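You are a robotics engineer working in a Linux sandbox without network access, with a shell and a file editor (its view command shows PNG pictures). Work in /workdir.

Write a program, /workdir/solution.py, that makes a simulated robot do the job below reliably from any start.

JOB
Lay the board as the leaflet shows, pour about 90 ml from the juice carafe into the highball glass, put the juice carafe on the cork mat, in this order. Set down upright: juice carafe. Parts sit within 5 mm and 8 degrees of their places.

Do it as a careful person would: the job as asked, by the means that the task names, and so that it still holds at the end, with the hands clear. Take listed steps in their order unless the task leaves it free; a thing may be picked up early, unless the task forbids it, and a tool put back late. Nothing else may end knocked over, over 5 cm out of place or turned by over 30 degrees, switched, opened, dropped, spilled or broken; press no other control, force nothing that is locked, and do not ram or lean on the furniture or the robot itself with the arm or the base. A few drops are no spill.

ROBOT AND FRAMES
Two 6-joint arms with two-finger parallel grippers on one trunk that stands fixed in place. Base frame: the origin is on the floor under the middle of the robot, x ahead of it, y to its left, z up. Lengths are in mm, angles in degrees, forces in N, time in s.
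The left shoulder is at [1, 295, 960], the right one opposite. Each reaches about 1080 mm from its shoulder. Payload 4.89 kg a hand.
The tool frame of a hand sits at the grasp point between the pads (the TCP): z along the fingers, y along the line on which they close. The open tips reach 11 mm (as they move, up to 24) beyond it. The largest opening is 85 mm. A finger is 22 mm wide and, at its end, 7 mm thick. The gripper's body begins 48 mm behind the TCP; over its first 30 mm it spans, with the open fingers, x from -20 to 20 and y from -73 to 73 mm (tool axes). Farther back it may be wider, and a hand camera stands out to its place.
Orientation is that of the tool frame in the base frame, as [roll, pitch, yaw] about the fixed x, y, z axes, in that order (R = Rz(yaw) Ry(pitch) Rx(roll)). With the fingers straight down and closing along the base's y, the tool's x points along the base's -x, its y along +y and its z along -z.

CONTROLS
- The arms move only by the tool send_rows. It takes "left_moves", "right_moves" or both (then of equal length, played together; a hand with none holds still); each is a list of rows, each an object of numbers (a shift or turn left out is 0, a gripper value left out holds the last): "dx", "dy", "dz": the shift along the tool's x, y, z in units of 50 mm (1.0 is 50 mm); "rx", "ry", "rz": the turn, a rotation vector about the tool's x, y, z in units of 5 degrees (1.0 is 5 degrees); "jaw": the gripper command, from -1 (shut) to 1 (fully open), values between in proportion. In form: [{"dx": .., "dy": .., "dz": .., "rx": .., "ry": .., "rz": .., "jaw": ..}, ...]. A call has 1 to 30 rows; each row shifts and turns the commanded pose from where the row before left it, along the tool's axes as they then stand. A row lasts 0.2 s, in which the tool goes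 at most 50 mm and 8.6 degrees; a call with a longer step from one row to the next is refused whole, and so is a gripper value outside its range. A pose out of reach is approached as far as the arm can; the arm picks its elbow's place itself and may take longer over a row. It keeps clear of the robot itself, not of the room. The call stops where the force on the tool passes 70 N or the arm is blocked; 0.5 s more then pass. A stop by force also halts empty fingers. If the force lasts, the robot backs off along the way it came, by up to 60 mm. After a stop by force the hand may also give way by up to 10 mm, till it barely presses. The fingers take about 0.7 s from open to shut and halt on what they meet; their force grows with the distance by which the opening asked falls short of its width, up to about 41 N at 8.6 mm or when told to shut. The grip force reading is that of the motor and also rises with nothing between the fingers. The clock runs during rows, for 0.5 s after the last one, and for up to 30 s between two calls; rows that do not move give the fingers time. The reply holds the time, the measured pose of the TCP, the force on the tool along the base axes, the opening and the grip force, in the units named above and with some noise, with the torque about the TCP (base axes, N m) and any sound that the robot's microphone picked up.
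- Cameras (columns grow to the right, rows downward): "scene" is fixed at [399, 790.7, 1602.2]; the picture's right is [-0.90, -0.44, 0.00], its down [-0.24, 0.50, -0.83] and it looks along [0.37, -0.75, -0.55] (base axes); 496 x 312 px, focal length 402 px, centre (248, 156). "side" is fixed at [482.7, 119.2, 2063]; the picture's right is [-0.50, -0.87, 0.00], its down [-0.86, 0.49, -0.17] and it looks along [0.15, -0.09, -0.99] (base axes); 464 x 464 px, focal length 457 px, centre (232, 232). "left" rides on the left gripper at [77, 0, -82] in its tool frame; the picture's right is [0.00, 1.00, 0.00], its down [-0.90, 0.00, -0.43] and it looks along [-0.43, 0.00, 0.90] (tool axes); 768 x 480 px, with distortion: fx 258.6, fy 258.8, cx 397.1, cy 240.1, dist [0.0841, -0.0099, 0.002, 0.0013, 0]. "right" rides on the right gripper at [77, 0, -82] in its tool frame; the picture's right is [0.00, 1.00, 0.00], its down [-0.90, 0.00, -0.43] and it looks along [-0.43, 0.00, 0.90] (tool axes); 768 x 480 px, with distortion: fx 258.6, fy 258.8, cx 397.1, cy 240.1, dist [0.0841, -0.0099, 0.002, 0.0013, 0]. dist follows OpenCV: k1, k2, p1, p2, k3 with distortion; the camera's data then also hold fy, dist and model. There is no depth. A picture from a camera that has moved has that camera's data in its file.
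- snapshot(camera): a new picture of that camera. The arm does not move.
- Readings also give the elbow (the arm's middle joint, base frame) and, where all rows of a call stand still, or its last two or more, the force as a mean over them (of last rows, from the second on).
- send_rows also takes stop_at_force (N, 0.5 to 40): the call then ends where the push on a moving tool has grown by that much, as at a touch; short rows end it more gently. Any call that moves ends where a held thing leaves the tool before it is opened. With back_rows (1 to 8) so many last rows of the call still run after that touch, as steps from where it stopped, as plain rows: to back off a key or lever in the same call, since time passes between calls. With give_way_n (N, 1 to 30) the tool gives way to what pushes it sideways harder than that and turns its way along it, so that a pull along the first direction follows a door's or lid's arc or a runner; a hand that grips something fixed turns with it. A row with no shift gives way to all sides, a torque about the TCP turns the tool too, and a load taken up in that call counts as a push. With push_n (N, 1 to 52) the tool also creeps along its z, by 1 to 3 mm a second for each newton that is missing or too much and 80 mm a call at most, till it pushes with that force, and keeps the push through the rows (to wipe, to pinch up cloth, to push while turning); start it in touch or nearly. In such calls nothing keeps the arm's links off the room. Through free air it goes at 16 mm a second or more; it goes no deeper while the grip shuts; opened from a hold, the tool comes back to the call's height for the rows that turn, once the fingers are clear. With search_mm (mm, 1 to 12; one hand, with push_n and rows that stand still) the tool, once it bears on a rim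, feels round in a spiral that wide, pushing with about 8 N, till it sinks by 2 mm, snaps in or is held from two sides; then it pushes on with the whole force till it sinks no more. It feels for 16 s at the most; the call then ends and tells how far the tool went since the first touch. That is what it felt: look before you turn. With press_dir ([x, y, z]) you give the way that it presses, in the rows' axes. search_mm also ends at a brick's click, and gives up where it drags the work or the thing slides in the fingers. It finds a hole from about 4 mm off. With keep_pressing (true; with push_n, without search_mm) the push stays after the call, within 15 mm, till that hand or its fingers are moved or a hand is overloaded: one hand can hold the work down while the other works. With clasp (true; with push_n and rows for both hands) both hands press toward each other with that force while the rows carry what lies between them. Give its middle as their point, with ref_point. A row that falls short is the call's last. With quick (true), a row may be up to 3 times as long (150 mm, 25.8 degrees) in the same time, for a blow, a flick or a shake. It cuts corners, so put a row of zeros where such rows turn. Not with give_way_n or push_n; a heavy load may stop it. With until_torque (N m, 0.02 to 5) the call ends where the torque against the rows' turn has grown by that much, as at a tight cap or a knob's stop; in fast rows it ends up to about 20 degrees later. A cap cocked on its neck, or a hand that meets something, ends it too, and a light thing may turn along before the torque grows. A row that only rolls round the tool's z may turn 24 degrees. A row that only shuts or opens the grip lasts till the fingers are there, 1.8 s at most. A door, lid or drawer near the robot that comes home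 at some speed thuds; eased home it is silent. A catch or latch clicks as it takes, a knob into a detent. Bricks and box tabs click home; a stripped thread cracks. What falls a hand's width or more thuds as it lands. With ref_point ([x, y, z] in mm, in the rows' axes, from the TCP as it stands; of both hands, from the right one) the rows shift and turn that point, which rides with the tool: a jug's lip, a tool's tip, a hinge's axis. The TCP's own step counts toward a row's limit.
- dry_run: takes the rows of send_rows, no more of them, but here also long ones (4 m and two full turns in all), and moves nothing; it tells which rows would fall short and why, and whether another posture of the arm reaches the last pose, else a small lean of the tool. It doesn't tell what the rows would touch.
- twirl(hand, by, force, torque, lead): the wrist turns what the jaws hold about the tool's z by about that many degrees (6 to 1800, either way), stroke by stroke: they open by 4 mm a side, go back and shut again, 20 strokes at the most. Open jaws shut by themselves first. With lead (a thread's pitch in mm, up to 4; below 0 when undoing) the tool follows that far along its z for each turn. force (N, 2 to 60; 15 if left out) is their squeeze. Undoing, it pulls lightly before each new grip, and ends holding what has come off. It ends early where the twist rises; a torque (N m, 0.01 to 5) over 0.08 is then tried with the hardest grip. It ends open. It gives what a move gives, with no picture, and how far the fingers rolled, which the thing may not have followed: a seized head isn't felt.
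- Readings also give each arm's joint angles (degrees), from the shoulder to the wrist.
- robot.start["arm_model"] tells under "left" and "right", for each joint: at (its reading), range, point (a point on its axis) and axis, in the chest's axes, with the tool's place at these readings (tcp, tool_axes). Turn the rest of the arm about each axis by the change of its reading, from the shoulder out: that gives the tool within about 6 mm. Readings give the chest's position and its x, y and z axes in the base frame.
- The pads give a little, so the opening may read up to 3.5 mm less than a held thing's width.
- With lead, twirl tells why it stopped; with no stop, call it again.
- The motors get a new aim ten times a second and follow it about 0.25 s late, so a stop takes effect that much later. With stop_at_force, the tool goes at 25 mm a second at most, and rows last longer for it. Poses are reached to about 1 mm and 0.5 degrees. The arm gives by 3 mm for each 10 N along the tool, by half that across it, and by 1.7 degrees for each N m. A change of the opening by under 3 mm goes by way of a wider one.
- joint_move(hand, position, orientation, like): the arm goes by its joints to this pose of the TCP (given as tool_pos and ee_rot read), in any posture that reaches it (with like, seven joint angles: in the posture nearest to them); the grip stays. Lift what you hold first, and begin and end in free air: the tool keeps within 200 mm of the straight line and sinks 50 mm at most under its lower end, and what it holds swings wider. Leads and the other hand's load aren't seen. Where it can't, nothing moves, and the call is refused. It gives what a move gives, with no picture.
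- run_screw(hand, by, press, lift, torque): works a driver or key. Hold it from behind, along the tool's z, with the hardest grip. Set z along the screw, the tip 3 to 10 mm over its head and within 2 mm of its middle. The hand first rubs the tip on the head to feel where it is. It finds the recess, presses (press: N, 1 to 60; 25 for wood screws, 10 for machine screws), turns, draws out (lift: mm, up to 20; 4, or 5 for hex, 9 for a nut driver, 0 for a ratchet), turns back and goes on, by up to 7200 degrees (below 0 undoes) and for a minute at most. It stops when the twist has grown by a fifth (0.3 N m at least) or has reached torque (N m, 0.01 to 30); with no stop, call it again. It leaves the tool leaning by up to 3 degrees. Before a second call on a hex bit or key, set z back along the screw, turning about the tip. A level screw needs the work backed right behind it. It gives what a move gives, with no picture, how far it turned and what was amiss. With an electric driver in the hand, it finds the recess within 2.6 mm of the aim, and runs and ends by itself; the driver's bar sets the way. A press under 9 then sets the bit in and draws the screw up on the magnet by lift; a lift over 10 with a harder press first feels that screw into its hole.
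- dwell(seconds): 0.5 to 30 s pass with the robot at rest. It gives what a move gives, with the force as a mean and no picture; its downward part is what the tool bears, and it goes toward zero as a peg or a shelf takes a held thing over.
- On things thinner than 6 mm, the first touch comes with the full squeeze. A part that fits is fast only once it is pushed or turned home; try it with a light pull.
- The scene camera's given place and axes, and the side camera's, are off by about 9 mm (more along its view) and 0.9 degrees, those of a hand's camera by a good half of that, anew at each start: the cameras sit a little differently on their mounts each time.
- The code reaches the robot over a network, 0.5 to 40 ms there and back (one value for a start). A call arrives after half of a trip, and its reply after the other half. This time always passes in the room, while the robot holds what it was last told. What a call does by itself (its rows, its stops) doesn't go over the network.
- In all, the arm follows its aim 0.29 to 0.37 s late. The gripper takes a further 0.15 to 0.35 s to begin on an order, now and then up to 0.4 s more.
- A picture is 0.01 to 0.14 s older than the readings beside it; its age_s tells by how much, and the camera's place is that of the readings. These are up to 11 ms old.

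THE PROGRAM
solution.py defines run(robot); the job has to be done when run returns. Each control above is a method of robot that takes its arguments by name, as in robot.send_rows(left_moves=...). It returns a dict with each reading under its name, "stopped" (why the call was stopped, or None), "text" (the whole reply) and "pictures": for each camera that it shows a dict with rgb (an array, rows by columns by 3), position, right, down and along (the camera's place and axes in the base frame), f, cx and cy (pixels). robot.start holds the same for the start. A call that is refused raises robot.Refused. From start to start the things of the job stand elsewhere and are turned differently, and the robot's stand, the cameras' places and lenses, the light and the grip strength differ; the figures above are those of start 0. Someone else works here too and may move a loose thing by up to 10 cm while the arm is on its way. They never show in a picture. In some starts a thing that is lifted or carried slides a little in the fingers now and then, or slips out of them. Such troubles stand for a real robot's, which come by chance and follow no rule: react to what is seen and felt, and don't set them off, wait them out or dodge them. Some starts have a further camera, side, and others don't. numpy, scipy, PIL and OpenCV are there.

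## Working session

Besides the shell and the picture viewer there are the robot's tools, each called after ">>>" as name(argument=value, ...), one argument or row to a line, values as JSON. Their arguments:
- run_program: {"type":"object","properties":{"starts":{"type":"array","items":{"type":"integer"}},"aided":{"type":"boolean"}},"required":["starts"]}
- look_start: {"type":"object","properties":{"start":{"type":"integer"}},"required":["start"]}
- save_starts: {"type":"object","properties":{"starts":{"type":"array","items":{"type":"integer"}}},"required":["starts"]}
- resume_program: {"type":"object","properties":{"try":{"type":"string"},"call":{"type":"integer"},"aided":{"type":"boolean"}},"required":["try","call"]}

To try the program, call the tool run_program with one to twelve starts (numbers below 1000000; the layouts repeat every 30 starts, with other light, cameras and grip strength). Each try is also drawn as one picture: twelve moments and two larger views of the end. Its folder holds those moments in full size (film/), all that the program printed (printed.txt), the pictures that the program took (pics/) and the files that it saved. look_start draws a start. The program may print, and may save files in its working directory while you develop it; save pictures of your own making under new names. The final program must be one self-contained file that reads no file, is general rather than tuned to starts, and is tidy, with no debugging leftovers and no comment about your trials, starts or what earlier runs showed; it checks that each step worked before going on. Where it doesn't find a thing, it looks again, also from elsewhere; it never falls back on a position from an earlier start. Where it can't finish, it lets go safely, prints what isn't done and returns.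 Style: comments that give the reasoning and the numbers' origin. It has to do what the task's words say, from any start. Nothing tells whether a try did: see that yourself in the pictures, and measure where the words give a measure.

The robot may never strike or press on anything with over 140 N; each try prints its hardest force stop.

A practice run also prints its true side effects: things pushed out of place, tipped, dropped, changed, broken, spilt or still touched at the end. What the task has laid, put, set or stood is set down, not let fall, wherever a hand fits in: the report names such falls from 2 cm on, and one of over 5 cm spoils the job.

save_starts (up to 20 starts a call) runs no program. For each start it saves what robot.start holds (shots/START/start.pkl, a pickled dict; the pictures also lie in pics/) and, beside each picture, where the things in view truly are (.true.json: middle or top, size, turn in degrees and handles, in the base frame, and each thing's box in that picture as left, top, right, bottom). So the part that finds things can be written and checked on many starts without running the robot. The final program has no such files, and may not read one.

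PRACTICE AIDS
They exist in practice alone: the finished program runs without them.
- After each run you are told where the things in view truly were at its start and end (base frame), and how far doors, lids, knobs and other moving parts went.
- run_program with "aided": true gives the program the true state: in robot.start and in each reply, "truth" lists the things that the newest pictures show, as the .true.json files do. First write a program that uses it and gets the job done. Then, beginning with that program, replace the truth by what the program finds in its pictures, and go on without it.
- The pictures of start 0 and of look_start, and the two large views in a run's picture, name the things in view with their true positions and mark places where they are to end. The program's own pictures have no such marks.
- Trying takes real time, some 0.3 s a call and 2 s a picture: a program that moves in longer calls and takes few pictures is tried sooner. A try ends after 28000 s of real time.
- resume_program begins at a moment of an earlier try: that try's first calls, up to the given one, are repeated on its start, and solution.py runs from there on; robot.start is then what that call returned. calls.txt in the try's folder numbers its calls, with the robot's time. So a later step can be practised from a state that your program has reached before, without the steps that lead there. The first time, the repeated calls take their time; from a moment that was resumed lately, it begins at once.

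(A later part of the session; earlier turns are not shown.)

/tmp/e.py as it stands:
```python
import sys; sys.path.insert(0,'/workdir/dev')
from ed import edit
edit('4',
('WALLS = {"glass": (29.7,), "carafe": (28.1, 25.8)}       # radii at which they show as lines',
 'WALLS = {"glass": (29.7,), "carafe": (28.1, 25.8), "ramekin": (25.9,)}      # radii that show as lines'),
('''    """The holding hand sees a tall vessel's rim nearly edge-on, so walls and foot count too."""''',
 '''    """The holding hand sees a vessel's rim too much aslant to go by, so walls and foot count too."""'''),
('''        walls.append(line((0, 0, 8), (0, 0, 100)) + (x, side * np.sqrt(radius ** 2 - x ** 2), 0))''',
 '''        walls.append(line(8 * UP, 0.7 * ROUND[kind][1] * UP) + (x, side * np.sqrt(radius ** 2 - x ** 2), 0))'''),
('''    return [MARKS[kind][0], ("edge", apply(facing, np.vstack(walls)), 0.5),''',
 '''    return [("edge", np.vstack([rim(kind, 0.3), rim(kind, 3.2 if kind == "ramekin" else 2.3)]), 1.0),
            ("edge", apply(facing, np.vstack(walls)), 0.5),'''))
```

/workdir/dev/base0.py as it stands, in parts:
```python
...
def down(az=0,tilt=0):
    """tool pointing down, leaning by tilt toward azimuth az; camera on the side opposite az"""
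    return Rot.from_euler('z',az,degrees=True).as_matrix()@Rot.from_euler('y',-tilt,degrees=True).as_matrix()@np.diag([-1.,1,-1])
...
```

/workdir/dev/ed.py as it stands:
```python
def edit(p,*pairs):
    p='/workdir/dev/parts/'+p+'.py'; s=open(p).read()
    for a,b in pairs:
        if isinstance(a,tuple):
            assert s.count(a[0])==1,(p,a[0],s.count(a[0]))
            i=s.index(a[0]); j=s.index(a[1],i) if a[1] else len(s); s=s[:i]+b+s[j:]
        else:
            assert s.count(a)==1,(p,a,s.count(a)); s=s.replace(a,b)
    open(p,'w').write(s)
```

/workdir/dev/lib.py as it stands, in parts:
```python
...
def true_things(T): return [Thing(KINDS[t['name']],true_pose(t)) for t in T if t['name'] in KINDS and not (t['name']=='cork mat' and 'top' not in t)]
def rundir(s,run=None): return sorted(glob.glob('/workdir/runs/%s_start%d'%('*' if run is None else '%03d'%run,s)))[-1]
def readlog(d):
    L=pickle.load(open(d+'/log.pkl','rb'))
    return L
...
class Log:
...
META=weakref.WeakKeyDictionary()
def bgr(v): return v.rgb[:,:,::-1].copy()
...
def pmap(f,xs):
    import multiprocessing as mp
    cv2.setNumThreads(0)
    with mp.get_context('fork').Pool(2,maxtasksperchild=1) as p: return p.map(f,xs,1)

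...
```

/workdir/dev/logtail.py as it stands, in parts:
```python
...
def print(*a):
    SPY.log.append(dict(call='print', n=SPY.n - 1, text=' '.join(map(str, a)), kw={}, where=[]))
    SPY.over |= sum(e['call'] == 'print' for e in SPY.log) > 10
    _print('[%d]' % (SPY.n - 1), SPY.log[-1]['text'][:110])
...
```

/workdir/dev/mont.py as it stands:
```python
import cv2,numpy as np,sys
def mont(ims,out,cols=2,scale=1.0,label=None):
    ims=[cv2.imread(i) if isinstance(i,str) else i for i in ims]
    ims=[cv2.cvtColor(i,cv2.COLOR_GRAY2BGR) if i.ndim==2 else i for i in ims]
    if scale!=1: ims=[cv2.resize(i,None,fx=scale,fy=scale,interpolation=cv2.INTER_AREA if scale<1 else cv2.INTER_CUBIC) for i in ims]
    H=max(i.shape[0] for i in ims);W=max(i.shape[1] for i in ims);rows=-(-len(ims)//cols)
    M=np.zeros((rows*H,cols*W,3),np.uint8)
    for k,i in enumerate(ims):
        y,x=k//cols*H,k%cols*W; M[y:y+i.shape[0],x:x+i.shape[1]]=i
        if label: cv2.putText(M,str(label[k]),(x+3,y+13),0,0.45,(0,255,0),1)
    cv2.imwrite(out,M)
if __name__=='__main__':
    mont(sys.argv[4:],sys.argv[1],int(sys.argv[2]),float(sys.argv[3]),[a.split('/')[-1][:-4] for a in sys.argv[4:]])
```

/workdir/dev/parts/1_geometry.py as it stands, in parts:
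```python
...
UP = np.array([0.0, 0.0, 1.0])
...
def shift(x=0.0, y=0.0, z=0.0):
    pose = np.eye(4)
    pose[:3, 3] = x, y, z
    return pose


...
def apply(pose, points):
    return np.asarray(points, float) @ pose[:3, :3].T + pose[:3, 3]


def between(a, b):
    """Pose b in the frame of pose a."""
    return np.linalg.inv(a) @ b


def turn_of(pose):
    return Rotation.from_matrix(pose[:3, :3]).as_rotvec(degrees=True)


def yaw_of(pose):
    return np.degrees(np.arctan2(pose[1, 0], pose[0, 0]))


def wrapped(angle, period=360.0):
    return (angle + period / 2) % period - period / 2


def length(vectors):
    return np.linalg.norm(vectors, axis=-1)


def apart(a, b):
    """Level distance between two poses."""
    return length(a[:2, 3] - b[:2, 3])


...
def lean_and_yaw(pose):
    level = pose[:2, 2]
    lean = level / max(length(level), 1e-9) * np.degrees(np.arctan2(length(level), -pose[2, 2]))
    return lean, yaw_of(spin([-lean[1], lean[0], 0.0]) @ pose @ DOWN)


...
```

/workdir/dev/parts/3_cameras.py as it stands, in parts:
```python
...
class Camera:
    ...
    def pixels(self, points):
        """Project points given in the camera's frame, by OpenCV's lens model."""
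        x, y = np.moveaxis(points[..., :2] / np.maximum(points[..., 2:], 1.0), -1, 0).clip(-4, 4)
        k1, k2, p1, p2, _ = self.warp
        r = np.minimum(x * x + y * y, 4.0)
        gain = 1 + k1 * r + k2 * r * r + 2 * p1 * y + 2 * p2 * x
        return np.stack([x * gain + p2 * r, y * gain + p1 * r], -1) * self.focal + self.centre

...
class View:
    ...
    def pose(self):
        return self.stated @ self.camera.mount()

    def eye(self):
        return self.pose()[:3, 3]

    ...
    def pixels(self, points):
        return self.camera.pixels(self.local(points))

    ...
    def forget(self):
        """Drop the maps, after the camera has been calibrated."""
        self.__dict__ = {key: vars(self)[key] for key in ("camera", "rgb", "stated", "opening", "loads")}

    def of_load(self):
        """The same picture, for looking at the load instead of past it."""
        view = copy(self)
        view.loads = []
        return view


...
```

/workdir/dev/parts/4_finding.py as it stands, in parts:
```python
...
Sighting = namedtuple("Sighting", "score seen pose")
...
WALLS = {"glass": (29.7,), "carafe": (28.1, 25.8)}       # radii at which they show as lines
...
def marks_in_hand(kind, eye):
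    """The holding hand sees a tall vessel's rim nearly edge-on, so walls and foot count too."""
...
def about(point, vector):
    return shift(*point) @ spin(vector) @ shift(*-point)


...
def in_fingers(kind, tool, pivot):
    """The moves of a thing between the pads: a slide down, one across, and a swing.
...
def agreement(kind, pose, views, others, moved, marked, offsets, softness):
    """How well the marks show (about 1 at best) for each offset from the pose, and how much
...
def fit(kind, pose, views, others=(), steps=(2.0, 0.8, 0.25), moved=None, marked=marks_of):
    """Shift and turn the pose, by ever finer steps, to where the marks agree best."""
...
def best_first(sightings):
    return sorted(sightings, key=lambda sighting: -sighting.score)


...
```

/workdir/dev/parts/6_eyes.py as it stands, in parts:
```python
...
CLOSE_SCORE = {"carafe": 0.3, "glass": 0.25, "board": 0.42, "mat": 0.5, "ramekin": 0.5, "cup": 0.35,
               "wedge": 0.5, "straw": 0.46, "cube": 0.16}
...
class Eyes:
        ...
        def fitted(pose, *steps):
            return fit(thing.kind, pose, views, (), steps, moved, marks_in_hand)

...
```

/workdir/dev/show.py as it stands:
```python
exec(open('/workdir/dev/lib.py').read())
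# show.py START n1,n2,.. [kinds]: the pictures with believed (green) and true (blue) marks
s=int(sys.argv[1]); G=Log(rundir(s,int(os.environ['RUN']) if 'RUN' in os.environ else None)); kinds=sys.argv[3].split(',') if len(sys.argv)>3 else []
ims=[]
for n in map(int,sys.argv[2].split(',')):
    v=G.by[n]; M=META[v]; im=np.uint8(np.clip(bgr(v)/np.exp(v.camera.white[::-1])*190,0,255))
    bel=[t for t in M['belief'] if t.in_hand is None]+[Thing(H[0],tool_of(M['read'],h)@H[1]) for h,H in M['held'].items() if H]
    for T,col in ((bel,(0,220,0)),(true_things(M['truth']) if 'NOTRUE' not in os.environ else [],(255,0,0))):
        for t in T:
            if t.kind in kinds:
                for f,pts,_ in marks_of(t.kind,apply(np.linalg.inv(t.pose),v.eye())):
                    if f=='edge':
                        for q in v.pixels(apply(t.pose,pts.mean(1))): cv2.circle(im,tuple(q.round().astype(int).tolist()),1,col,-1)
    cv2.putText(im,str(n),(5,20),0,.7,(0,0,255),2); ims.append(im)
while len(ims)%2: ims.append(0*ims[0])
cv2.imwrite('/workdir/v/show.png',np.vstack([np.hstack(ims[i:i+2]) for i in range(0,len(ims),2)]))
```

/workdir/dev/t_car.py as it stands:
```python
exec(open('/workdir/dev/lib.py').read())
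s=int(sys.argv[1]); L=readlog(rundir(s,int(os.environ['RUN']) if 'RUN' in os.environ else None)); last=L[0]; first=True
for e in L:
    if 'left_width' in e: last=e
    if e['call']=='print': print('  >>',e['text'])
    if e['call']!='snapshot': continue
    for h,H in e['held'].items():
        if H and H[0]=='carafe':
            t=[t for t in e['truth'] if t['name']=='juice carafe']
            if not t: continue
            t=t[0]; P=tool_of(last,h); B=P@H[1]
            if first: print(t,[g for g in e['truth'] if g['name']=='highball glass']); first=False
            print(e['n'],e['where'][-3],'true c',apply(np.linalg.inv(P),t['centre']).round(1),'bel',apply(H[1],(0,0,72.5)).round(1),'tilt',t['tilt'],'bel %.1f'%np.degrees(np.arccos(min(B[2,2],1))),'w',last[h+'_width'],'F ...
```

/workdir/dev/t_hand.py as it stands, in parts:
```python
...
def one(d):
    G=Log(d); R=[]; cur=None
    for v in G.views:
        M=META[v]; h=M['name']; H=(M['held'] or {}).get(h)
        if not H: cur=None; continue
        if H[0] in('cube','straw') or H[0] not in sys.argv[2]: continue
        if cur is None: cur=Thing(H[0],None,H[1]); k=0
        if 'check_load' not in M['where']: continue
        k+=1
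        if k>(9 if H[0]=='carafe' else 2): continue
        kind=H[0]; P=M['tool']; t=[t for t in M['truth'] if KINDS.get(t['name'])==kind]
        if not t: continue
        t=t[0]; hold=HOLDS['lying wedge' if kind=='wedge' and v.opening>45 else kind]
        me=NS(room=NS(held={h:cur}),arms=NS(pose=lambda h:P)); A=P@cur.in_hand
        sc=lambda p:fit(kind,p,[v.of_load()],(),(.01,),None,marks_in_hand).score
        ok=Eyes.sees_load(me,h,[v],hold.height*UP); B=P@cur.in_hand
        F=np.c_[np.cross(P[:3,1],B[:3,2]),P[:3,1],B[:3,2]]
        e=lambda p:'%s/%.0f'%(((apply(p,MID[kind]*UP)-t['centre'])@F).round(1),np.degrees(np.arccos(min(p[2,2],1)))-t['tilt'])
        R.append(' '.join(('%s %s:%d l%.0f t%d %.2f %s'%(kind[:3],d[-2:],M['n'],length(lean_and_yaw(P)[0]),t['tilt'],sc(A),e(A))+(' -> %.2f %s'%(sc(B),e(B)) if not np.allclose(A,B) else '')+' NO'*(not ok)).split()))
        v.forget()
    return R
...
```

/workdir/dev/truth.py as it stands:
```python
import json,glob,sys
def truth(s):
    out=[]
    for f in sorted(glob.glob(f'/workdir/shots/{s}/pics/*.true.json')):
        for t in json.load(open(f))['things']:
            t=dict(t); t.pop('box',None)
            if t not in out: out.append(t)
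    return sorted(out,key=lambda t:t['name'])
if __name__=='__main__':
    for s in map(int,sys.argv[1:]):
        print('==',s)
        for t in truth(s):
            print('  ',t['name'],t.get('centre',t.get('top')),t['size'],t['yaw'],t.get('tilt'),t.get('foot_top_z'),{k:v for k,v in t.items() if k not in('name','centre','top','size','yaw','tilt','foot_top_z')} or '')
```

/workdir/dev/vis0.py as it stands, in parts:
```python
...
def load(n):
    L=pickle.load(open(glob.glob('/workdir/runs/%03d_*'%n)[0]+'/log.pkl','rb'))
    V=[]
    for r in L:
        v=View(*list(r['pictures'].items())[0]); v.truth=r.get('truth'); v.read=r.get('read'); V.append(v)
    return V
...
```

```bash
cd /workdir; sed -i "s#p='/workdir/dev/parts/'+p+'.py'#import glob; p=glob.glob('/workdir/dev/parts/'+p+'*.py')[0]#" dev/ed.py; python3 /tmp/e.py && python3 dev/t_hand.py '01[56]' ramekin
```

```text
ram 61:268 l0 t0 0.45 [ 1. -0.3 -1. ]/0 -> 0.52 [ 0. -0.3 0.2]/0
ram 61:281 l0 t0 0.52 [ 0.1 -0.2 0.4]/0
ram 63:189 l15 t1 0.14 [-2.2 -0.5 0.2]/-1 -> 0.59 [-0.4 -0.5 -0.5]/-1
ram 63:193 l15 t0 0.61 [-0.4 0.1 -0.3]/0
ram 73:252 l0 t0 0.37 [ 1.7 -0.2 -0.9]/0 -> 0.50 [ 0.5 -0.2 -0.1]/0
ram 73:256 l0 t0 0.46 [-0. 0.1 -0.1]/0 NO
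ram 68:257 l0 t0 0.26 [-0.8 0.2 1.2]/0 NO
ram 68:261 l0 t0 0.32 [-0.1 -0.1 1.5]/0 NO
ram 69:197 l0 t0 0.54 [ 0.8 0. -0.2]/0
ram 69:201 l0 t0 0.56 [-0.1 0.1 -0.1]/0
ram 70:199 l0 t0 0.30 [ 0.7 0.2 -1.6]/0 NO
ram 70:203 l0 t0 0.32 [ 0.5 0.3 -1.1]/0 -> 0.52 [-0.9 0.3 0.7]/0
ram 74:196 l0 t0 0.29 [ 0.7 -0.2 0.3]/0 NO
ram 74:200 l0 t0 0.30 [ 0.8 0. -0.2]/0 -> 0.51 [-0.3 0. 0. ]/0
ram 75:251 l0 t0 0.36 [ 1. -0.3 -0.7]/0 -> 0.51 [ 0. -0.3 -0.3]/0
ram 75:255 l0 t0 0.53 [-0.3 -0.5 0.3]/0
ram 77:193 l0 t0 0.48 [-1.3 -0.2 0.1]/0 NO
ram 77:197 l0 t0 0.51 [-0.7 0.5 -0. ]/0
ram 78:265 l0 t0 0.35 [ 0.4 0.3 -1.6]/0 NO
ram 78:269 l0 t0 0.39 [ 0.2 -0.2 -1.1]/0 -> 0.54 [-0.3 -0.2 0.1]/0
ram 79:228 l0 t0 0.46 [0. 0.3 0.8]/0 -> 0.51 [ 0.5 0.3 -0.2]/0
ram 79:232 l0 t0 0.46 [ 0.1 0.4 -0.2]/0 NO
ram 82:231 l0 t0 0.13 [-0.8 -0. -0.8]/0 -> 0.54 [-0.3 -0. 0. ]/0
ram 82:235 l0 t0 0.56 [-0.3 0.1 -0.9]/0
ram 83:245 l0 t0 0.46 [ 0.4 -0.2 -1.2]/0
ram 83:249 l0 t0 0.43 [-0.5 -0.1 -0.5]/0 NO
```

```bash
cd /workdir; python3 dev/t_car.py 75 | cut -c1-330
```

```text
  >> Once more: the cube did not show where it had been.
  >> Once more: the cube did not show where it had been.
  >> Once more: the cube did not show where it had been.
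  >> Once more: the cube did not show where it had been.
  >> Once more: the glass did not show where it had been.
  >> Once more: the ramekin ended 12 mm over its place.
  >> Once more: the ramekin did not show where it had been.
{'name': 'juice carafe', 'centre': [780.0, -139.0, 1085.0], 'size': [58.0, 58.0, 145.0], 'yaw': -134.0, 'tilt': 0, 'foot_top_z': [1012.0, 1157.0]} [{'name': 'highball glass', 'centre': [709.0, -69.0, 1032.0], 'size': [59.0, 59.0, 145.0], 'yaw': 109.0, 'tilt': 0, 'foot_top_z': [960.0, 1105.0]}]
416 carry_over true c [23.4 -0.2 43.3] bel [23.2 -0.  43.1] tilt 0 bel 0.2 w 56.7 Fz -3.4
420 gauge true c [23.2  0.1 43.7] bel [23.2 -0.  43.1] tilt 0 bel 0.2 w 56.7 Fz -3.2
424 pour true c [23.  -0.1 43.8] bel [23.2 -0.  43.1] tilt 51 bel 51.5 w 55.9 Fz -2.8
434 gauge true c [17.5 -0.3 47.6] bel [21.5  0.  45.3] tilt 11 bel 0.2 w 55.8 Fz -3.2
  >> Poured 53 ml.
437 carry_over true c [17.4 -0.5 47.6] bel [12.3  0.  47.4] tilt 5 bel 0.1 w 55.8 Fz -2.8
441 gauge true c [17.8  0.2 47.1] bel [10.4  0.  46.8] tilt 8 bel 0.2 w 55.8 Fz -4.0
445 pour true c [17.6 -0.4 46.8] bel [10.4  0.  46.8] tilt 45 bel 51.8 w 55.8 Fz -3.7
455 gauge true c [17.3  0.7 47.2] bel [ 8.1  0.  48.7] tilt 8 bel 0.1 w 55.8 Fz -3.3
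  >> Poured 67 ml.
458 carry_over true c [17.1  0.4 46.7] bel [ 7.5  0.  48.3] tilt 9 bel 0.2 w 55.8 Fz -3.9
462 gauge true c [17.4  0.1 47.2] bel [ 7.5  0.  48.3] tilt 9 bel 0.2 w 55.8 Fz -3.7
466 pour true c [17.3  0.2 47.3] bel [ 7.5  0.  48.3] tilt 45 bel 51.9 w 55.8 Fz -3.4
476 gauge true c [17.5 -0.  47.2] bel [ 7.5  0.  48.3] tilt 9 bel 0.1 w 55.8 Fz -3.1
  >> The carafe does not show well in the fingers.
  >> Poured 70 ml.
```

```bash
cd /workdir; cat > /tmp/a.py <<'E'
exec(open('/workdir/dev/lib.py').read())
G=Log(rundir(75)); ims=[]
H0=META[G.by[420]]['held']; h=META[G.by[420]]['name']; H0=H0[h][1]
for n,nx,sw in ((420,424,0),(424,434,0),(434,437,8.4),(476,476,8.4)):
    v=G.by[n]; M=META[v]; P=M['tool']; B=P@META[G.by[nx]]['held'][h][1]
    t=[t for t in M['truth'] if t['name']=='juice carafe'][0]
    T=min((about(apply(P@H0,119*UP),s*sw*P[:3,1])@P@H0 for s in (1,-1)),key=lambda T:length(apply(T,72.5*UP)-t['centre']))
    print(n,apply(T,72.5*UP)-t['centre'],np.degrees(np.arccos(T[2,2])),t['tilt'],[round(fit('carafe',p,[v.of_load()],(),(.1,),None,marks_in_hand).score,2) for p in (B,T)])
    im=np.uint8(np.clip(bgr(v)/np.exp(v.camera.white[::-1])*190,0,255))
    for p,col in ((B,(0,220,0)),(T,(255,0,0))):
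        for f,pts,_ in marks_in_hand('carafe',apply(np.linalg.inv(p),v.eye())):
            for q in v.pixels(apply(p,pts.mean(1))): cv2.circle(im,tuple(q.round().astype(int).tolist()),1,col,-1)
    ims.append(im)
cv2.imwrite('/workdir/v/a.png',np.vstack([np.hstack(ims[:2]),np.hstack(ims[2:4])]))
E
python3 /tmp/a.py
```

```text
420 [ 0.1  -0.35  0.43] 0.20000000000163456 0 [np.float64(0.41), np.float64(0.41)]
424 [-0.42 -0.17  0.58] 51.52660641945947 51 [np.float64(0.44), np.float64(0.34)]
434 [-0.22 -0.51  1.53] 9.700411467282668 11 [np.float64(0.34), np.float64(0.29)]
476 [ 0.01 -0.21  1.14] 7.700528082747495 9 [np.float64(0.29), np.float64(0.27)]
```

View /workdir/v/a.png

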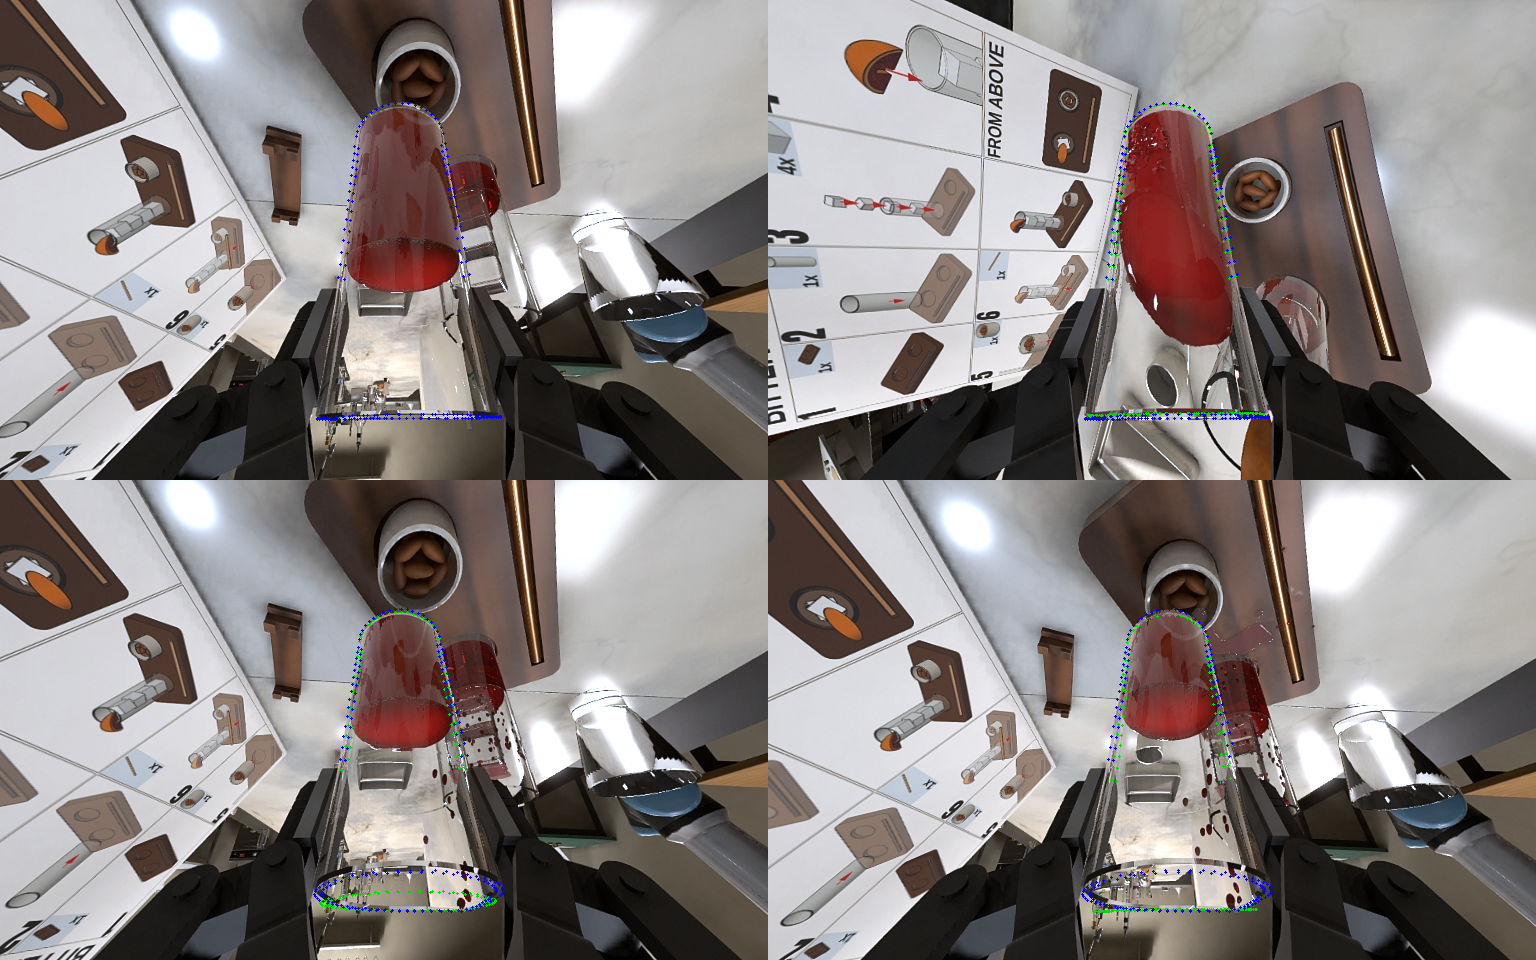

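```bash
cd /workdir; cat > /tmp/a.py <<'E'
exec(open('/workdir/dev/lib.py').read())
def one(d):
    G=Log(d); H0=None; R=[]
    for v in G.views:
        M=META[v]; h=M['name']; H=(M['held'] or {}).get(h)
        if not H or H[0]!='carafe': H0=None; continue
        if H0 is None: H0=H[1]
        t=[t for t in M['truth'] if t['name']=='juice carafe']
        if t and 'check_load' in M['where']: v.forget(); R.append(dict(s=int(d[-2:]),n=M['n'],v=v,P=M['tool'],H0=H0,H=H[1],t=t[0],w=M['where'][-3],read=M['read'],h=h))
    return R
D=sum(pmap(one,sorted(glob.glob('/workdir/runs/01[456]_*'))),[])
pickle.dump(D,open('/tmp/car.pkl','wb'))
last=None
for e in D:
    g=np.linalg.inv(e['H0']); ly=lean_and_yaw(g)
    if last is None or not np.allclose(last,e['H0']) or ls!=e['s']: print('\n',e['s'],'lean',ly[0].round(),'yaw %.0f'%ly[1],'g%.0f'%e['read'][e['h']+'_gripper_force'],end=' ')
    last=e['H0']; ls=e['s']
    c=apply(np.linalg.inv(e['P']@e['H0']),e['t']['centre'])-[0,0,72.5]; ax=np.cross(g[:3,1],UP)
    print('%s(%.0f,%.0f t%d/%.0f)'%(e['w'][0],c@ax,c[2],e['t']['tilt'],np.degrees(np.arccos(min((e['P']@e['H0'])[2,2],1)))),end=' ')
E
python3 /tmp/a.py
```

```text
multiprocessing.pool.RemoteTraceback: 
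"""
Traceback (most recent call last):
  File "/tmp/a.py", line 3, in one
    G=Log(d); H0=None; R=[]
  File "<string>", line 46, in __init__
  File "/workdir/dev/parts/3_cameras.py", line 71, in balance
    logs = np.log(np.concatenate([rgb[::4, ::4].reshape(-1, 3) for rgb in pictures]) + 8.0)
                  ~~~~~~~~~~~~~~^^^^^^^^^^^^^^^^^^^^^^^^^^^^^^^^^^^^^^^^^^^^^^^^^^^^
ValueError: need at least one array to concatenate
"""

The above exception was the direct cause of the following exception:

Traceback (most recent call last):
  File "/tmp/a.py", line 11, in <module>
    D=sum(pmap(one,sorted(glob.glob('/workdir/runs/01[456]_*'))),[])
          ~~~~^^^^^^^^^^^^^^^^^^^^^^^^^^^^^^^^^^^^^^^^^^^^^^^^^^
  File "<string>", line 68, in pmap
ValueError: need at least one array to concatenate
```

```bash
cd /workdir; sed -i 's/01\[456\]/01[56]/' /tmp/a.py; python3 /tmp/a.py 2>&1 | tail -20
```

```text
 61 lean [25. 37.] yaw 56 g37 c(-7,-18 t1/0) g(-6,-18 t1/0) p(-6,-18 t51/52) p(-6,-18 t80/81) p(-6,-18 t1/0) 
 63 lean [ 28. -10.] yaw -20 g30 c(-1,1 t0/0) g(-1,0 t3/3) p(-0,0 t49/49) p(0,1 t70/71) p(-0,0 t9/9) g(-0,0 t9/8) c(-0,1 t8/8) g(-0,1 t8/8) p(0,-0 t44/45) p(-0,0 t67/68) p(-0,0 t9/9) g(0,0 t9/8) c(0,-0 t9/8) g(0,0 t9/8) p(0,0 t44/45) p(1,0 t67/68) p(0,1 t9/9) g(0,0 t9/8) c(-0,0 t9/8) g(0,-0 t9/8) p(-1,0 t44/44) p(0,-0 t67/68) p(-1,-0 t9/9) g(-1,0 t9/8) c(0,0 t9/8) g(0,-0 t9/8) p(1,0 t43/44) p(3,0 t69/75) p(4,1 t1/5) g(4,1 t1/5) c(4,1 t1/5) g(4,0 t1/6) p(4,0 t51/57) p(3,0 t75/80) p(3,-0 t0/6) g(3,0 t1/5) c(3,1 t1/5) g(4,0 t1/5) p(4,1 t51/57) p(6,1 t69/79) p(6,1 t0/10) g(6,-0 t0/11) c(6,1 t0/11) 
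 63 lean [-0.  0.] yaw 0 g31 c(0,-1 t1/0) l(0,-1 t2/2) c(-0,2 t0/0) l(-1,2 t0/0) 
 68 lean [ 28. -10.] yaw -20 g25 c(-0,0 t0/0) g(-1,0 t0/0) p(-1,0 t52/52) g(-0,0 t0/0) c(-0,0 t0/0) l(-0,1 t0/0) 
 74 lean [-30.   0.] yaw 180 g30 c(0,1 t0/0) 
 74 lean [ 28. -10.] yaw -20 g30 c(1,-0 t0/0) g(2,-1 t0/0) p(1,-1 t52/52) g(1,-1 t1/1) c(1,-1 t3/3) l(2,-0 t0/1) 
 75 lean [ 23. -19.] yaw -40 g22 c(-0,-0 t0/0) g(0,-0 t0/0) p(1,-1 t51/52) g(7,-1 t11/1) c(7,-1 t5/5) g(7,-1 t8/1) p(7,-0 t45/52) g(7,-1 t8/1) c(7,-0 t9/1) g(7,-1 t9/1) p(7,-1 t45/52) g(7,-1 t9/1) 
 77 lean [ 28. -10.] yaw -20 g31 c(-1,-1 t0/0) g(-1,-1 t1/0) p(-1,-1 t52/52) g(-1,-0 t0/0) c(-0,-1 t0/0) l(-1,-1 t0/0) 
 78 lean [30.  0.] yaw 0 g20 c(-0,0 t0/0) g(-1,-0 t0/0) p(-1,0 t52/52) g(-0,-0 t0/0) c(-1,1 t0/0) l(-1,0 t1/1) 
 79 lean [ 23. -19.] yaw -40 g36 c(0,1 t0/0) g(-0,1 t0/0) p(0,1 t51/51) g(0,0 t0/0) c(-0,0 t0/0) l(-0,1 t0/0) 
 82 lean [30.  0.] yaw 0 g34 c(-0,-3 t0/0) g(-0,-3 t0/0) p(-1,-2 t52/52) g(-0,-2 t0/0) c(-1,-2 t0/0) l(-1,-2 t0/0) 
 83 lean [30.  0.] yaw 0 g29 c(-1,0 t0/0) g(-1,1 t0/0) p(-1,0 t52/52) g(-1,0 t0/0) c(-2,1 t0/0) l(-1,1 t0/0) 
```

```bash
cd /workdir; cat > dev/t_carfit.py <<'E'
exec(open('/workdir/dev/lib.py').read())
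D=pickle.load(open('/tmp/car.pkl','rb'))
D=[e for k,e in enumerate(D) if e['s']==75 or k%3==0]
def one(e):
    v=e['v'].of_load(); P=e['P']; mv=in_fingers('carafe',P,119*UP); B=P@e['H0']; t=e['t']; t0=time.time()
    f=lambda p,*st:fit('carafe',p,[v],(),st,mv,marks_in_hand)
    rough=best_first(f(mv(B,s),1.2) for s in product(range(0,-25,-6),(-8,0,8),range(-21,22,7)))
    fine=best_first(f(s.pose,.6,.25) for s in rough[:12])
    F=np.c_[np.cross(P[:3,1],B[:3,2]),B[:3,2]]
    def er(p): return np.r_[(apply(p,72.5*UP)-t['centre'])@F,np.degrees(np.arccos(min(p[2,2],1)))-t['tilt']]
    def piv(p): return np.r_[(apply(p,119*UP)-apply(B,119*UP))@F,turn_of(p@np.linalg.inv(B))@P[:3,1]]
    good=[s for s in fine if np.abs(er(s.pose)).max()<1.8]; bad=[s for s in fine if np.abs(er(s.pose)).max()>=1.8]
    o='%d:%d '%(e['s'],e['n'])+('good %.2f %s'%(good[0].score,piv(good[0].pose).round(0)) if good else 'nogood')+(' bad %.2f %s e%s'%(bad[0].score,piv(bad[0].pose).round(0),er(bad[0].pose).round(0)) if bad else '')
    return ' '.join(o.split())+' !!'*bool(not good or bool(bad) and bad[0].score>good[0].score)
for r in pmap(one,D): print(r)
E
time python3 dev/t_carfit.py
```

```text
61:357 nogood bad 0.47 [ -5. -17. -0.] e[ 3. 1. -0.] !!
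61:370 nogood bad 0.39 [ 2. -18. 2.] e[ 7. -0. 2.] !!
63:247 good 0.49 [-1. 1. -0.] bad 0.44 [4. 2. 3.] e[ 2. 2. -3.]
63:258 good 0.47 [-1. 1. -0.] bad 0.45 [4. 2. 3.] e[ 2. 2. -3.]
63:269 good 0.46 [-1. 1. -0.] bad 0.41 [4. 2. 3.] e[ 2. 2. -3.]
63:280 good 0.48 [-1. 1. -1.] bad 0.47 [4. 2. 3.] e[ 3. 2. -3.]
63:291 good 0.44 [-1. 1. -1.] bad 0.41 [5. 2. 3.] e[ 2. 2. -4.]
63:302 good 0.47 [-1. 1. -1.] bad 0.46 [4. 2. 3.] e[ 2. 1. -3.]
63:313 good 0.42 [-1. 1. -1.] bad 0.42 [5. 2. 3.] e[ 2. 2. -4.]
63:324 good 0.48 [-1. 1. -1.] bad 0.46 [5. 2. 3.] e[ 3. 2. -3.]
63:335 good 0.44 [-1. 1. -1.] bad 0.41 [5. 2. 3.] e[ 2. 2. -4.]
63:346 good 0.41 [-2. 1. -6.] bad 0.28 [ 7. 0. -7.] e[ 9. -0. 1.]
63:357 good 0.41 [-2. 1. -6.] bad 0.28 [ 7. 0. -7.] e[9. 0. 1.]
63:368 good 0.40 [-2. 1. -6.] bad 0.36 [ 1. 1. -6.] e[3. 1. 0.]
63:379 good 0.42 [-2. 1. -6.] bad 0.25 [ 5. -0. -8.] e[8. 0. 2.]
63:390 good 0.43 [ -3. 0. -11.] bad 0.33 [ 1. 1. -8.] e[2. 1. 2.]
63:416 good 0.44 [-0. -1. 0.] bad 0.42 [-1. 1. -0.] e[-2. 2. -1.]
63:440 good 0.49 [-1. 2. 0.] bad 0.43 [ 1. -0. 1.] e[ 1. -2. 1.]
68:321 good 0.45 [-2. 1. -0.] bad 0.49 [ 2. 1. -1.] e[ 4. 0. -1.] !!
68:338 good 0.43 [-2. 1. -0.] bad 0.40 [6. 3. 4.] e[2. 2. 5.]
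74:313 good 0.46 [ 0. 0. -0.] bad 0.51 [5. 1. 3.] e[1. 2. 4.] !!
74:330 good 0.47 [ 1. -0. -2.] bad 0.53 [ 3. 0. -1.] e[3. 1. 1.] !!
75:416 good 0.41 [ 2. -0. 1.] bad 0.43 [ 2. 0. -0.] e[2. 0. 0.] !!
75:420 good 0.41 [ 2. -0. 1.] bad 0.42 [ 2. 0. -0.] e[2. 0. 0.] !!
75:424 good 0.40 [ 3. -1. 1.] bad 0.46 [ 7. -1. 1.] e[ 5. -0. 2.] !!
75:434 good 0.33 [ 0. -0. -9.] bad 0.33 [ 7. 1. -5.] e[ 4. 3. -5.]
75:437 good 0.38 [-1. -1. -9.] bad 0.33 [ -4. -1. -11.] e[-2. 1. 1.]
75:441 good 0.35 [ -2. -1. -10.] bad 0.34 [ 5. 1. -6.] e[ 3. 2. -3.]
75:445 good 0.36 [ -1. -1. -11.] bad 0.38 [ 2. -1. -10.] e[3. 0. 0.] !!
75:455 good 0.38 [-1. -1. -9.] bad 0.35 [ 1. -1. -10.] e[2. 0. 1.]
75:458 good 0.38 [-1. -1. -9.] bad 0.36 [ 5. 1. -6.] e[ 2. 1. -4.]
75:462 good 0.37 [-1. -1. -9.] bad 0.36 [ 5. 1. -6.] e[ 2. 2. -4.]
75:466 good 0.35 [ -1. -1. -11.] bad 0.37 [ 1. -1. -10.] e[2. 0. 0.] !!
75:476 good 0.34 [-1. -1. -9.] bad 0.31 [ 1. -1. -10.] e[2. 0. 0.]
77:248 good 0.44 [-3. 0. -0.] bad 0.42 [5. 2. 5.] e[3. 2. 4.]
77:265 good 0.53 [ 1. -1. 1.] bad 0.54 [-3. 0. -0.] e[-2. 1. 0.] !!
78:422 good 0.43 [-1. 1. 0.] bad 0.41 [4. 2. 4.] e[2. 3. 4.]
78:439 good 0.45 [-2. 1. -0.] bad 0.48 [ 2. 1. -0.] e[3. 0. 0.] !!
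79:297 nogood bad 0.46 [4. 1. 0.] e[4. 0. 0.] !!
79:314 good 0.49 [0. 1. 0.] bad 0.46 [7. 2. 4.] e[3. 2. 4.]
82:407 good 0.46 [-0. -2. 0.] bad 0.41 [-3. -2. -1.] e[-2. 1. 1.]
82:424 good 0.44 [-2. -2. -1.] bad 0.46 [ 2. -2. -0.] e[3. 0. 1.] !!
83:335 good 0.49 [-1. 1. 0.] bad 0.47 [1. 1. 0.] e[2. 0. 0.]
83:352 good 0.48 [-2. 1. 0.] bad 0.46 [2. 1. 0.] e[3. 0. 0.]
real	0m44.247s
user	1m7.417s
sys	0m2.057s
```

```bash
cd /workdir; RUN=15 python3 dev/trace.py 61 347 358 carafe | cut -c1-200; RUN=15 python3 dev/show.py 61 349,357 carafe
```

```text
347 advance/fetch/pick/go/move R14 t666 [ 727.8 -46.2 1115. ] l45 y-74 w85.3 g0 F[ 0.7 -1.1 0. ]
348 advance/fetch/pick/snap/rest R1 t667 [ 727.8 -46.2 1115. ] l45 y-74 w85.3 g0 F[ 0.5 -0.3 -0.9]
349 advance/fetch/pick/snap SNAP carafe[741. -95. 945.] y-131
350 advance/fetch/pick/move R5 t668 [ 726.3 -60.4 1107.6] l45 y-68 w85.3 g0 F[-0.1 0.2 -0.4]
351 advance/fetch/pick/feel R20 t673 [ 742.5 -99.5 1065.5] l45 y-68 w85.3 g0 F[ 0.8 0.2 -0.4]
352 advance/fetch/pick/take/jaws R1 t675 [ 742.5 -99.5 1065.4] l45 y-68 w57.3 g38 F[ 0.2 -0.6 1. ]
353 advance/fetch/pick/take/rest R1 t676 [ 742.5 -99.5 1065.4] l45 y-68 w57.3 g38 F[ 0.6 -0.1 -0.8]
354 advance/fetch/pick/move R8 t679 [ 742.4 -100. 1105.2] l45 y-68 w57.3 g38 F[-0.2 -0.3 -3.9]
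355 advance/pour/carry_over/go/move R21 t684 [ 644.1 173.2 1135.9] l45 y34 w57.1 g36 F[ 0. 0. -4.1]
356 ur/carry_over/check_load/snap/rest R1 t684 [ 644.1 173.2 1135.9] l45 y34 w57.1 g37 F[ 0.5 -0.7 -3.8]
357 ce/pour/carry_over/check_load/snap SNAP carafe[640. 170. 997.] y-33
   >> The carafe does not show well in the fingers.
358 advance/pour/gauge/move R1 t686 [ 644.4 173.4 1135. ] l45 y34 w57.1 g37 F[-0.2 -0.9 -3.5]
```

View /workdir/v/show.png

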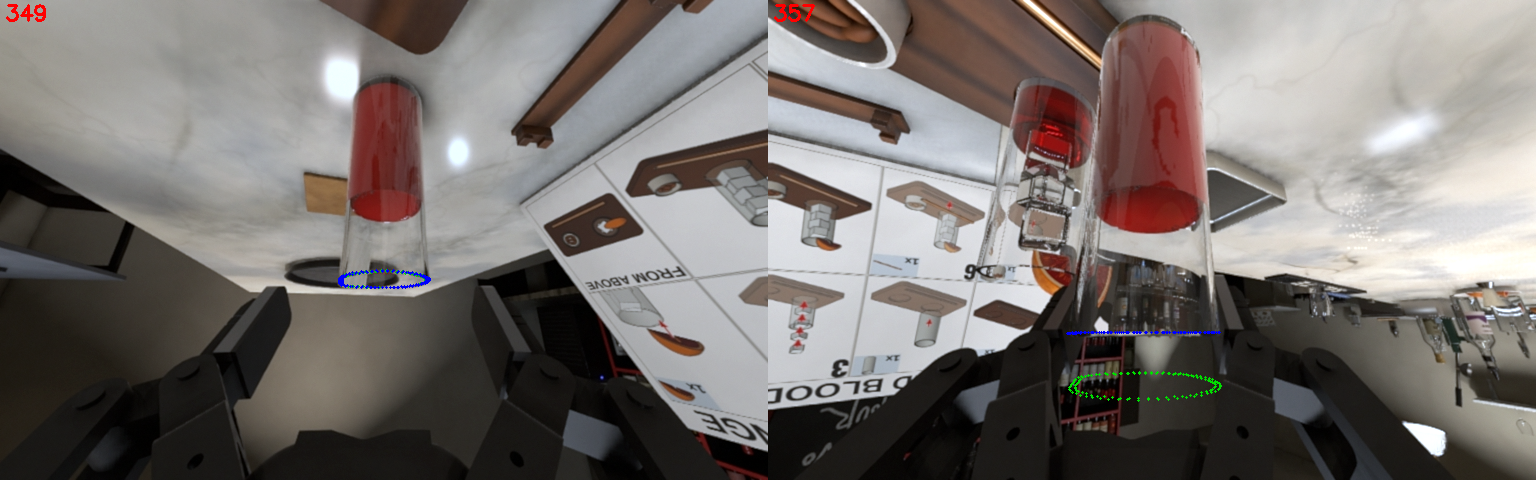

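```bash
cd /workdir; cat > /tmp/e.py <<'E'
import sys; sys.path.insert(0,'/workdir/dev')
from ed import edit
edit('4',
(('def in_fingers(','def agreement('),'''def in_fingers(kind, tool, pivot):
    """The moves of a thing between the pads, as far as the hand's camera can tell them.

    Each may slide down. The wedge also rolls about its length, the tipped carafe swings about
    the fingertips, and the ramekin may sit off the pads' middle."""
    def moved(pose, by):
        held_at, closing, up = apply(pose, pivot), tool[:3, 1], pose[:3, 2]
        if kind == "wedge":
            return shift(z=by[0]) @ about(held_at, 3.0 * by[1] * pose[:3, 0]) @ pose
        slide = by[0] * up + 0.5 * by[1] * (kind == "ramekin") * np.cross(up, closing)
        return shift(*slide) @ about(held_at - 10 * up, 0.7 * by[1] * (kind == "carafe") * closing) @ pose
    return moved


'''))
edit('6',
(('        before = tool @ thing.in_hand\n',None),'''        before, least = tool @ thing.in_hand, CLOSE_SCORE["glass" if thing.kind in WALLS else thing.kind]
        slides = (0,) if thing.kind == "wedge" else range(0, -30, -5)
        swings = {"wedge": (-6, 0, 6), "carafe": range(-24, 25, 6)}.get(thing.kind, (0,))
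        rough = best_first(fitted(moved(before, slip), 1.2) for slip in product(slides, swings))
        best = best_first(fitted(s.pose, 0.6, 0.25) for s in [Sighting(0, 0, before), *rough[:4]])[0]
        if best.score > max(least, fitted(before, 0.05).score + 0.03):
            thing.in_hand = between(tool, best.pose)
        return best.score > least
'''))
E
python3 /tmp/e.py; sed -i "s/k>(9 if H\[0\]=='carafe' else 2)/(k>7 and k%4 if H[0]=='carafe' else k>2)/" dev/t_hand.py;  python3 dev/t_hand.py '01[56]' carafe,glass | grep -e '->' -e NO -e ' 75:' -e ' 63:3'
```

```text
car 61:357 l45 t1 0.03 [ 6.4 0.4 18. ]/-1 -> 0.40 [5.7 0.4 0.1]/1
car 61:364 l41 t51 0.36 [5.1 0.2 0.5]/2 -> 0.45 [5.5 0.2 0.7]/2
car 61:370 l60 t80 0.31 [5.2 0.3 0.5]/2 -> 0.40 [5. 0.3 0. ]/2
car 61:373 l45 t1 0.30 [4.6 0.4 0.5]/1 -> 0.35 [ 5. 0.4 -0.3]/0
car 63:243 l30 t0 0.35 [ 0.6 0.2 -0.6]/0 -> 0.43 [0.7 0.2 0.6]/0
car 63:284 l38 t9 0.38 [-0.2 0. 1.2]/-1 -> 0.44 [-0.1 0. 0.8]/-1
car 63:313 l38 t9 0.41 [ 0.1 -0.2 1. ]/-1
car 63:328 l38 t9 0.41 [0.8 0.1 0.8]/-1
car 63:343 l47 t69 0.04 [-3.2 0.5 0.8]/6 -> 0.41 [0.7 0.5 0.6]/-0
car 63:357 l25 t1 0.36 [0.5 0.5 0.7]/-0
car 63:372 l25 t1 0.36 [ 1. -0.2 0.6]/0
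car 63:387 l51 t69 0.13 [-1.8 0.3 0.9]/4 -> 0.41 [0.6 0.3 0.5]/-0
car 63:416 l0 t1 0.29 [-0.3 -0.3 1.4]/-1 -> 0.43 [-0.6 -0.3 0.2]/-1
car 63:436 l0 t0 0.24 [ 0.4 -0.4 -2.1]/0 -> 0.44 [ 0.1 -0.4 -0.8]/0
car 68:313 l30 t0 0.29 [ 0.5 0.1 -0.3]/0 -> 0.34 [0.2 0.1 0.3]/0
car 68:321 l25 t52 0.37 [0.7 0.3 0.1]/0 -> 0.47 [2.1 0.3 0.1]/-2
car 68:331 l30 t0 0.21 [1.7 0.1 0.4]/1 -> 0.32 [0.3 0.1 0.3]/1
car 68:334 l30 t0 0.36 [-0.1 0.2 0.5]/0 -> 0.43 [0.5 0.2 1. ]/1
car 68:338 l30 t0 0.32 [ 0.6 -0.1 0.2]/1 -> 0.42 [-0.2 -0.1 -0.4]/1
car 74:291 l30 t0 0.24 [-0.4 0.5 -1.1]/0 -> 0.49 [-0.5 0.5 0.7]/0
car 74:317 l25 t52 0.34 [-1.3 -0. 1. ]/-0 -> 0.41 [-1.1 -0. 1.3]/-1
car 75:416 l30 t0 0.37 [0.1 0.2 0.2]/0
car 75:420 l30 t0 0.37 [-0.4 -0.1 0.4]/0
car 75:424 l33 t51 0.30 [-0.5 0.1 0.5]/1 -> 0.37 [0.8 0.1 0.2]/-1
car 75:434 l31 t11 -0.04 [-5.6 0.3 1.9]/-8 -> 0.31 [-0.9 0.3 0.7]/1
car 75:437 l25 t5 0.25 [-1. 0.5 0.7]/1 -> 0.34 [-1.7 0.5 1.3]/0
car 75:441 l29 t8 0.35 [-1.2 -0.2 0.9]/1
car 75:445 l34 t45 0.31 [-1.3 0.4 0.6]/0
car 75:455 l29 t8 0.35 [-1.7 -0.7 0.8]/1
car 75:476 l29 t9 0.29 [-1.5 0. 0.9]/0
car 77:244 l30 t0 0.35 [1.2 0.1 0.7]/0 -> 0.42 [ 0.4 0.1 -0.3]/1
car 77:269 l30 t0 0.44 [ 0.5 0.6 -0.4]/1 -> 0.48 [ 2.1 0.6 -0.1]/1
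car 78:418 l30 t0 0.32 [ 0.4 -0.3 -0.3]/0 -> 0.39 [-0. -0.3 0.3]/1
car 78:439 l30 t0 0.36 [ 0.2 0.1 -0.1]/1 -> 0.46 [0.8 0.1 0.3]/0
car 79:293 l30 t0 0.19 [-0.3 -0.2 -0.6]/0 -> 0.42 [ 0.6 -0.2 2.2]/1
car 79:301 l33 t51 0.26 [0.6 0.6 2. ]/-1 -> 0.40 [-0.2 0.6 0.9]/1
car 79:311 l30 t0 0.34 [-0.4 -0.1 1.2]/0 -> 0.39 [ 0.9 -0.1 1.1]/2
car 79:314 l30 t0 0.34 [ 1.3 -0.8 1.4]/2 -> 0.48 [ 0.1 -0.8 0.3]/0
car 82:403 l30 t0 0.18 [0.3 0.1 2.5]/0 -> 0.44 [0.1 0.1 0.8]/0
car 83:331 l30 t0 0.36 [ 1.1 0.8 -0.3]/0 -> 0.46 [1.1 0.8 0.7]/0
car 83:356 l30 t0 0.40 [1.2 0.2 0.1]/0 -> 0.47 [ 0.5 0.2 -0.5]/1
gla 61:50 l0 t0 0.40 [-0.6 0.2 0.8]/0 -> 0.52 [-0.6 0.2 0.3]/0
gla 63:49 l15 t0 0.30 [0.4 0.3 0.1]/0 -> 0.36 [ 0.4 0.3 -0.8]/0
gla 64:50 l15 t0 0.44 [-0.4 0.3 -0.9]/0 -> 0.60 [-0.4 0.3 -0.1]/0
gla 66:89 l0 t0 0.43 [-0.1 -0. -0.3]/0 -> 0.50 [-0.1 -0. 0.1]/0
gla 73:50 l0 t1 0.32 [ 0.6 -0.2 -2.2]/-1 -> 0.47 [ 0.6 -0.2 -0.6]/-1
gla 70:60 l15 t0 0.42 [-0.2 0.4 0.6]/0 -> 0.56 [-0.2 0.4 -0. ]/0
gla 75:60 l0 t0 0.29 [-0.3 -0.3 -2.6]/0 -> 0.55 [-0.3 -0.3 -0.4]/0
gla 75:64 l0 t0 0.56 [-0.4 -0.4 -0.7]/0
gla 77:59 l15 t0 0.37 [-0.4 -0.1 -0.7]/0 -> 0.50 [-0.4 -0.1 0.1]/0
gla 78:60 l15 t0 0.43 [ 0.3 -0.4 -1.1]/0 -> 0.59 [ 0.3 -0.4 0. ]/0
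gla 78:73 l15 t0 0.39 [-1.2 -0.3 10.7]/0 -> 0.63 [-1.2 -0.3 0.3]/0
gla 79:59 l15 t0 0.41 [ 0.2 -0.5 -0. ]/0 -> 0.52 [ 0.2 -0.5 0.6]/0
gla 80:60 l0 t0 0.26 [ 0.1 -0.2 6.1]/0 -> 0.56 [ 0.1 -0.2 0.8]/0
gla 82:60 l0 t0 0.33 [0.1 0.8 0.7]/0 -> 0.58 [ 0.1 0.8 -0.5]/0
```

```bash
cd /workdir; cat > /tmp/e.py <<'E'
import sys; sys.path.insert(0,'/workdir/dev')
from ed import edit
edit('6',
('''            thing.in_hand = between(tool, best.pose)
''','''            slip = between(before, best.pose)
            if thing.kind == "carafe" and length(turn_of(slip)) < 2.6:      # within the fit's own error
                slip = shift(z=slip[2, 3])
            thing.in_hand = thing.in_hand @ slip
'''))
E
python3 /tmp/e.py; python3 dev/t_hand.py '01[56]' carafe | awk '{print $NF}' | sed 's/.*\///' | sort | uniq -c; ls runs/016_start75
cat > dev/t_moves.py <<'E'
exec(open('/workdir/dev/lib.py').read())
for d in sorted(glob.glob('/workdir/runs/%s_*'%sys.argv[1])):
    L=readlog(d); last={}; touched={}; out=[]; pw=None
    for e in L:
        if e['call']!='snapshot': continue
        held=[H[0] for H in e['held'].values() if H]
        for k in held: last.pop(k,None)
        for t in true_things(e.get('truth',[])):
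            if t.kind in held: continue
            if t.kind=='cube':
                B=[b[1] for b in e['belief'] if b[0] in('cube','glass')]
                if B and 'sweep' not in e['where'] and 'look_round' not in e['where'] and min(apart(t.pose,b) for b in B)>12 and tuple(t.pose[:2,3]) not in touched: touched[tuple(t.pose[:2,3])]=1; out.append('cube@%d %.0f'%(e['n'],min(apart(t.pose,b) for b in B)))
                continue
            if t.kind in last and apart(last[t.kind][1],t.pose)>3: out.append('%s %d-%d(%s) %.0fmm %.0fdeg'%(t.kind,last[t.kind][0],e['n'],e['where'][-2],apart(last[t.kind][1],t.pose),wrapped(yaw_of(t.pose)-yaw_of(last[t.kind][1]))))
            last[t.kind]=e['n'],t.pose
    print(d[-11:],'; '.join(out))
E
python3 dev/t_moves.py '01[356]'
```

```text
     18 -0
      9 -1
     39 0
     10 1
      1 2
cal.pkl
calls.txt
film
film.png
log.pkl
pics
printed.txt
solution.pyTraceback (most recent call last):
  File "/workdir/dev/t_moves.py", line 6, in <module>
    held=[H[0] for H in e['held'].values() if H]
                        ~^^^^^^^^
KeyError: 'held'
```

```bash
cd /workdir; python3 dev/t_moves.py '01[56]'
```

```text
015_start61 ramekin 239-250(look_round) 9mm -3deg; straw 364-370(check_load) 11mm -8deg
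015_start63 glass 269-272(check_load) 6mm 0deg; cube@272 12; wedge 269-272(check_load) 12mm 0deg; glass 272-277(check_load) 6mm 0deg; wedge 272-277(check_load) 12mm 0deg; glass 291-294(check_load) 6mm 0deg; wedge 291-294(check_load) 12mm 0deg; glass 294-299(check_load) 6mm 0deg; wedge 294-299(check_load) 12mm 0deg; glass 313-316(check_load) 5mm 0deg; cube@316 13; wedge 313-316(check_load) 11mm 0deg; glass 316-321(check_load) 4mm 0deg; wedge 316-321(check_load) 11mm 0deg; glass 335-338(check_load) 4mm 1deg; wedge 335-338(check_load) 8mm 0deg; glass 338-343(check_load) 3mm 0deg; wedge 338-343(check_load) 6mm 1deg
015_start64 
015_start66 wedge 227-237(pick) 3mm 0deg
015_start67 cube@96 123
015_start73 ramekin 225-229(pick) 54mm 2deg
016_start68 cube@52 140
016_start69 
016_start70 
016_start72 cube@52 95
016_start74 
016_start75 cube@128 68
016_start77 
016_start78 wedge 180-192(look_round) 79mm 66deg
016_start79 
016_start80 cube@52 208
016_start82 
016_start83 
```

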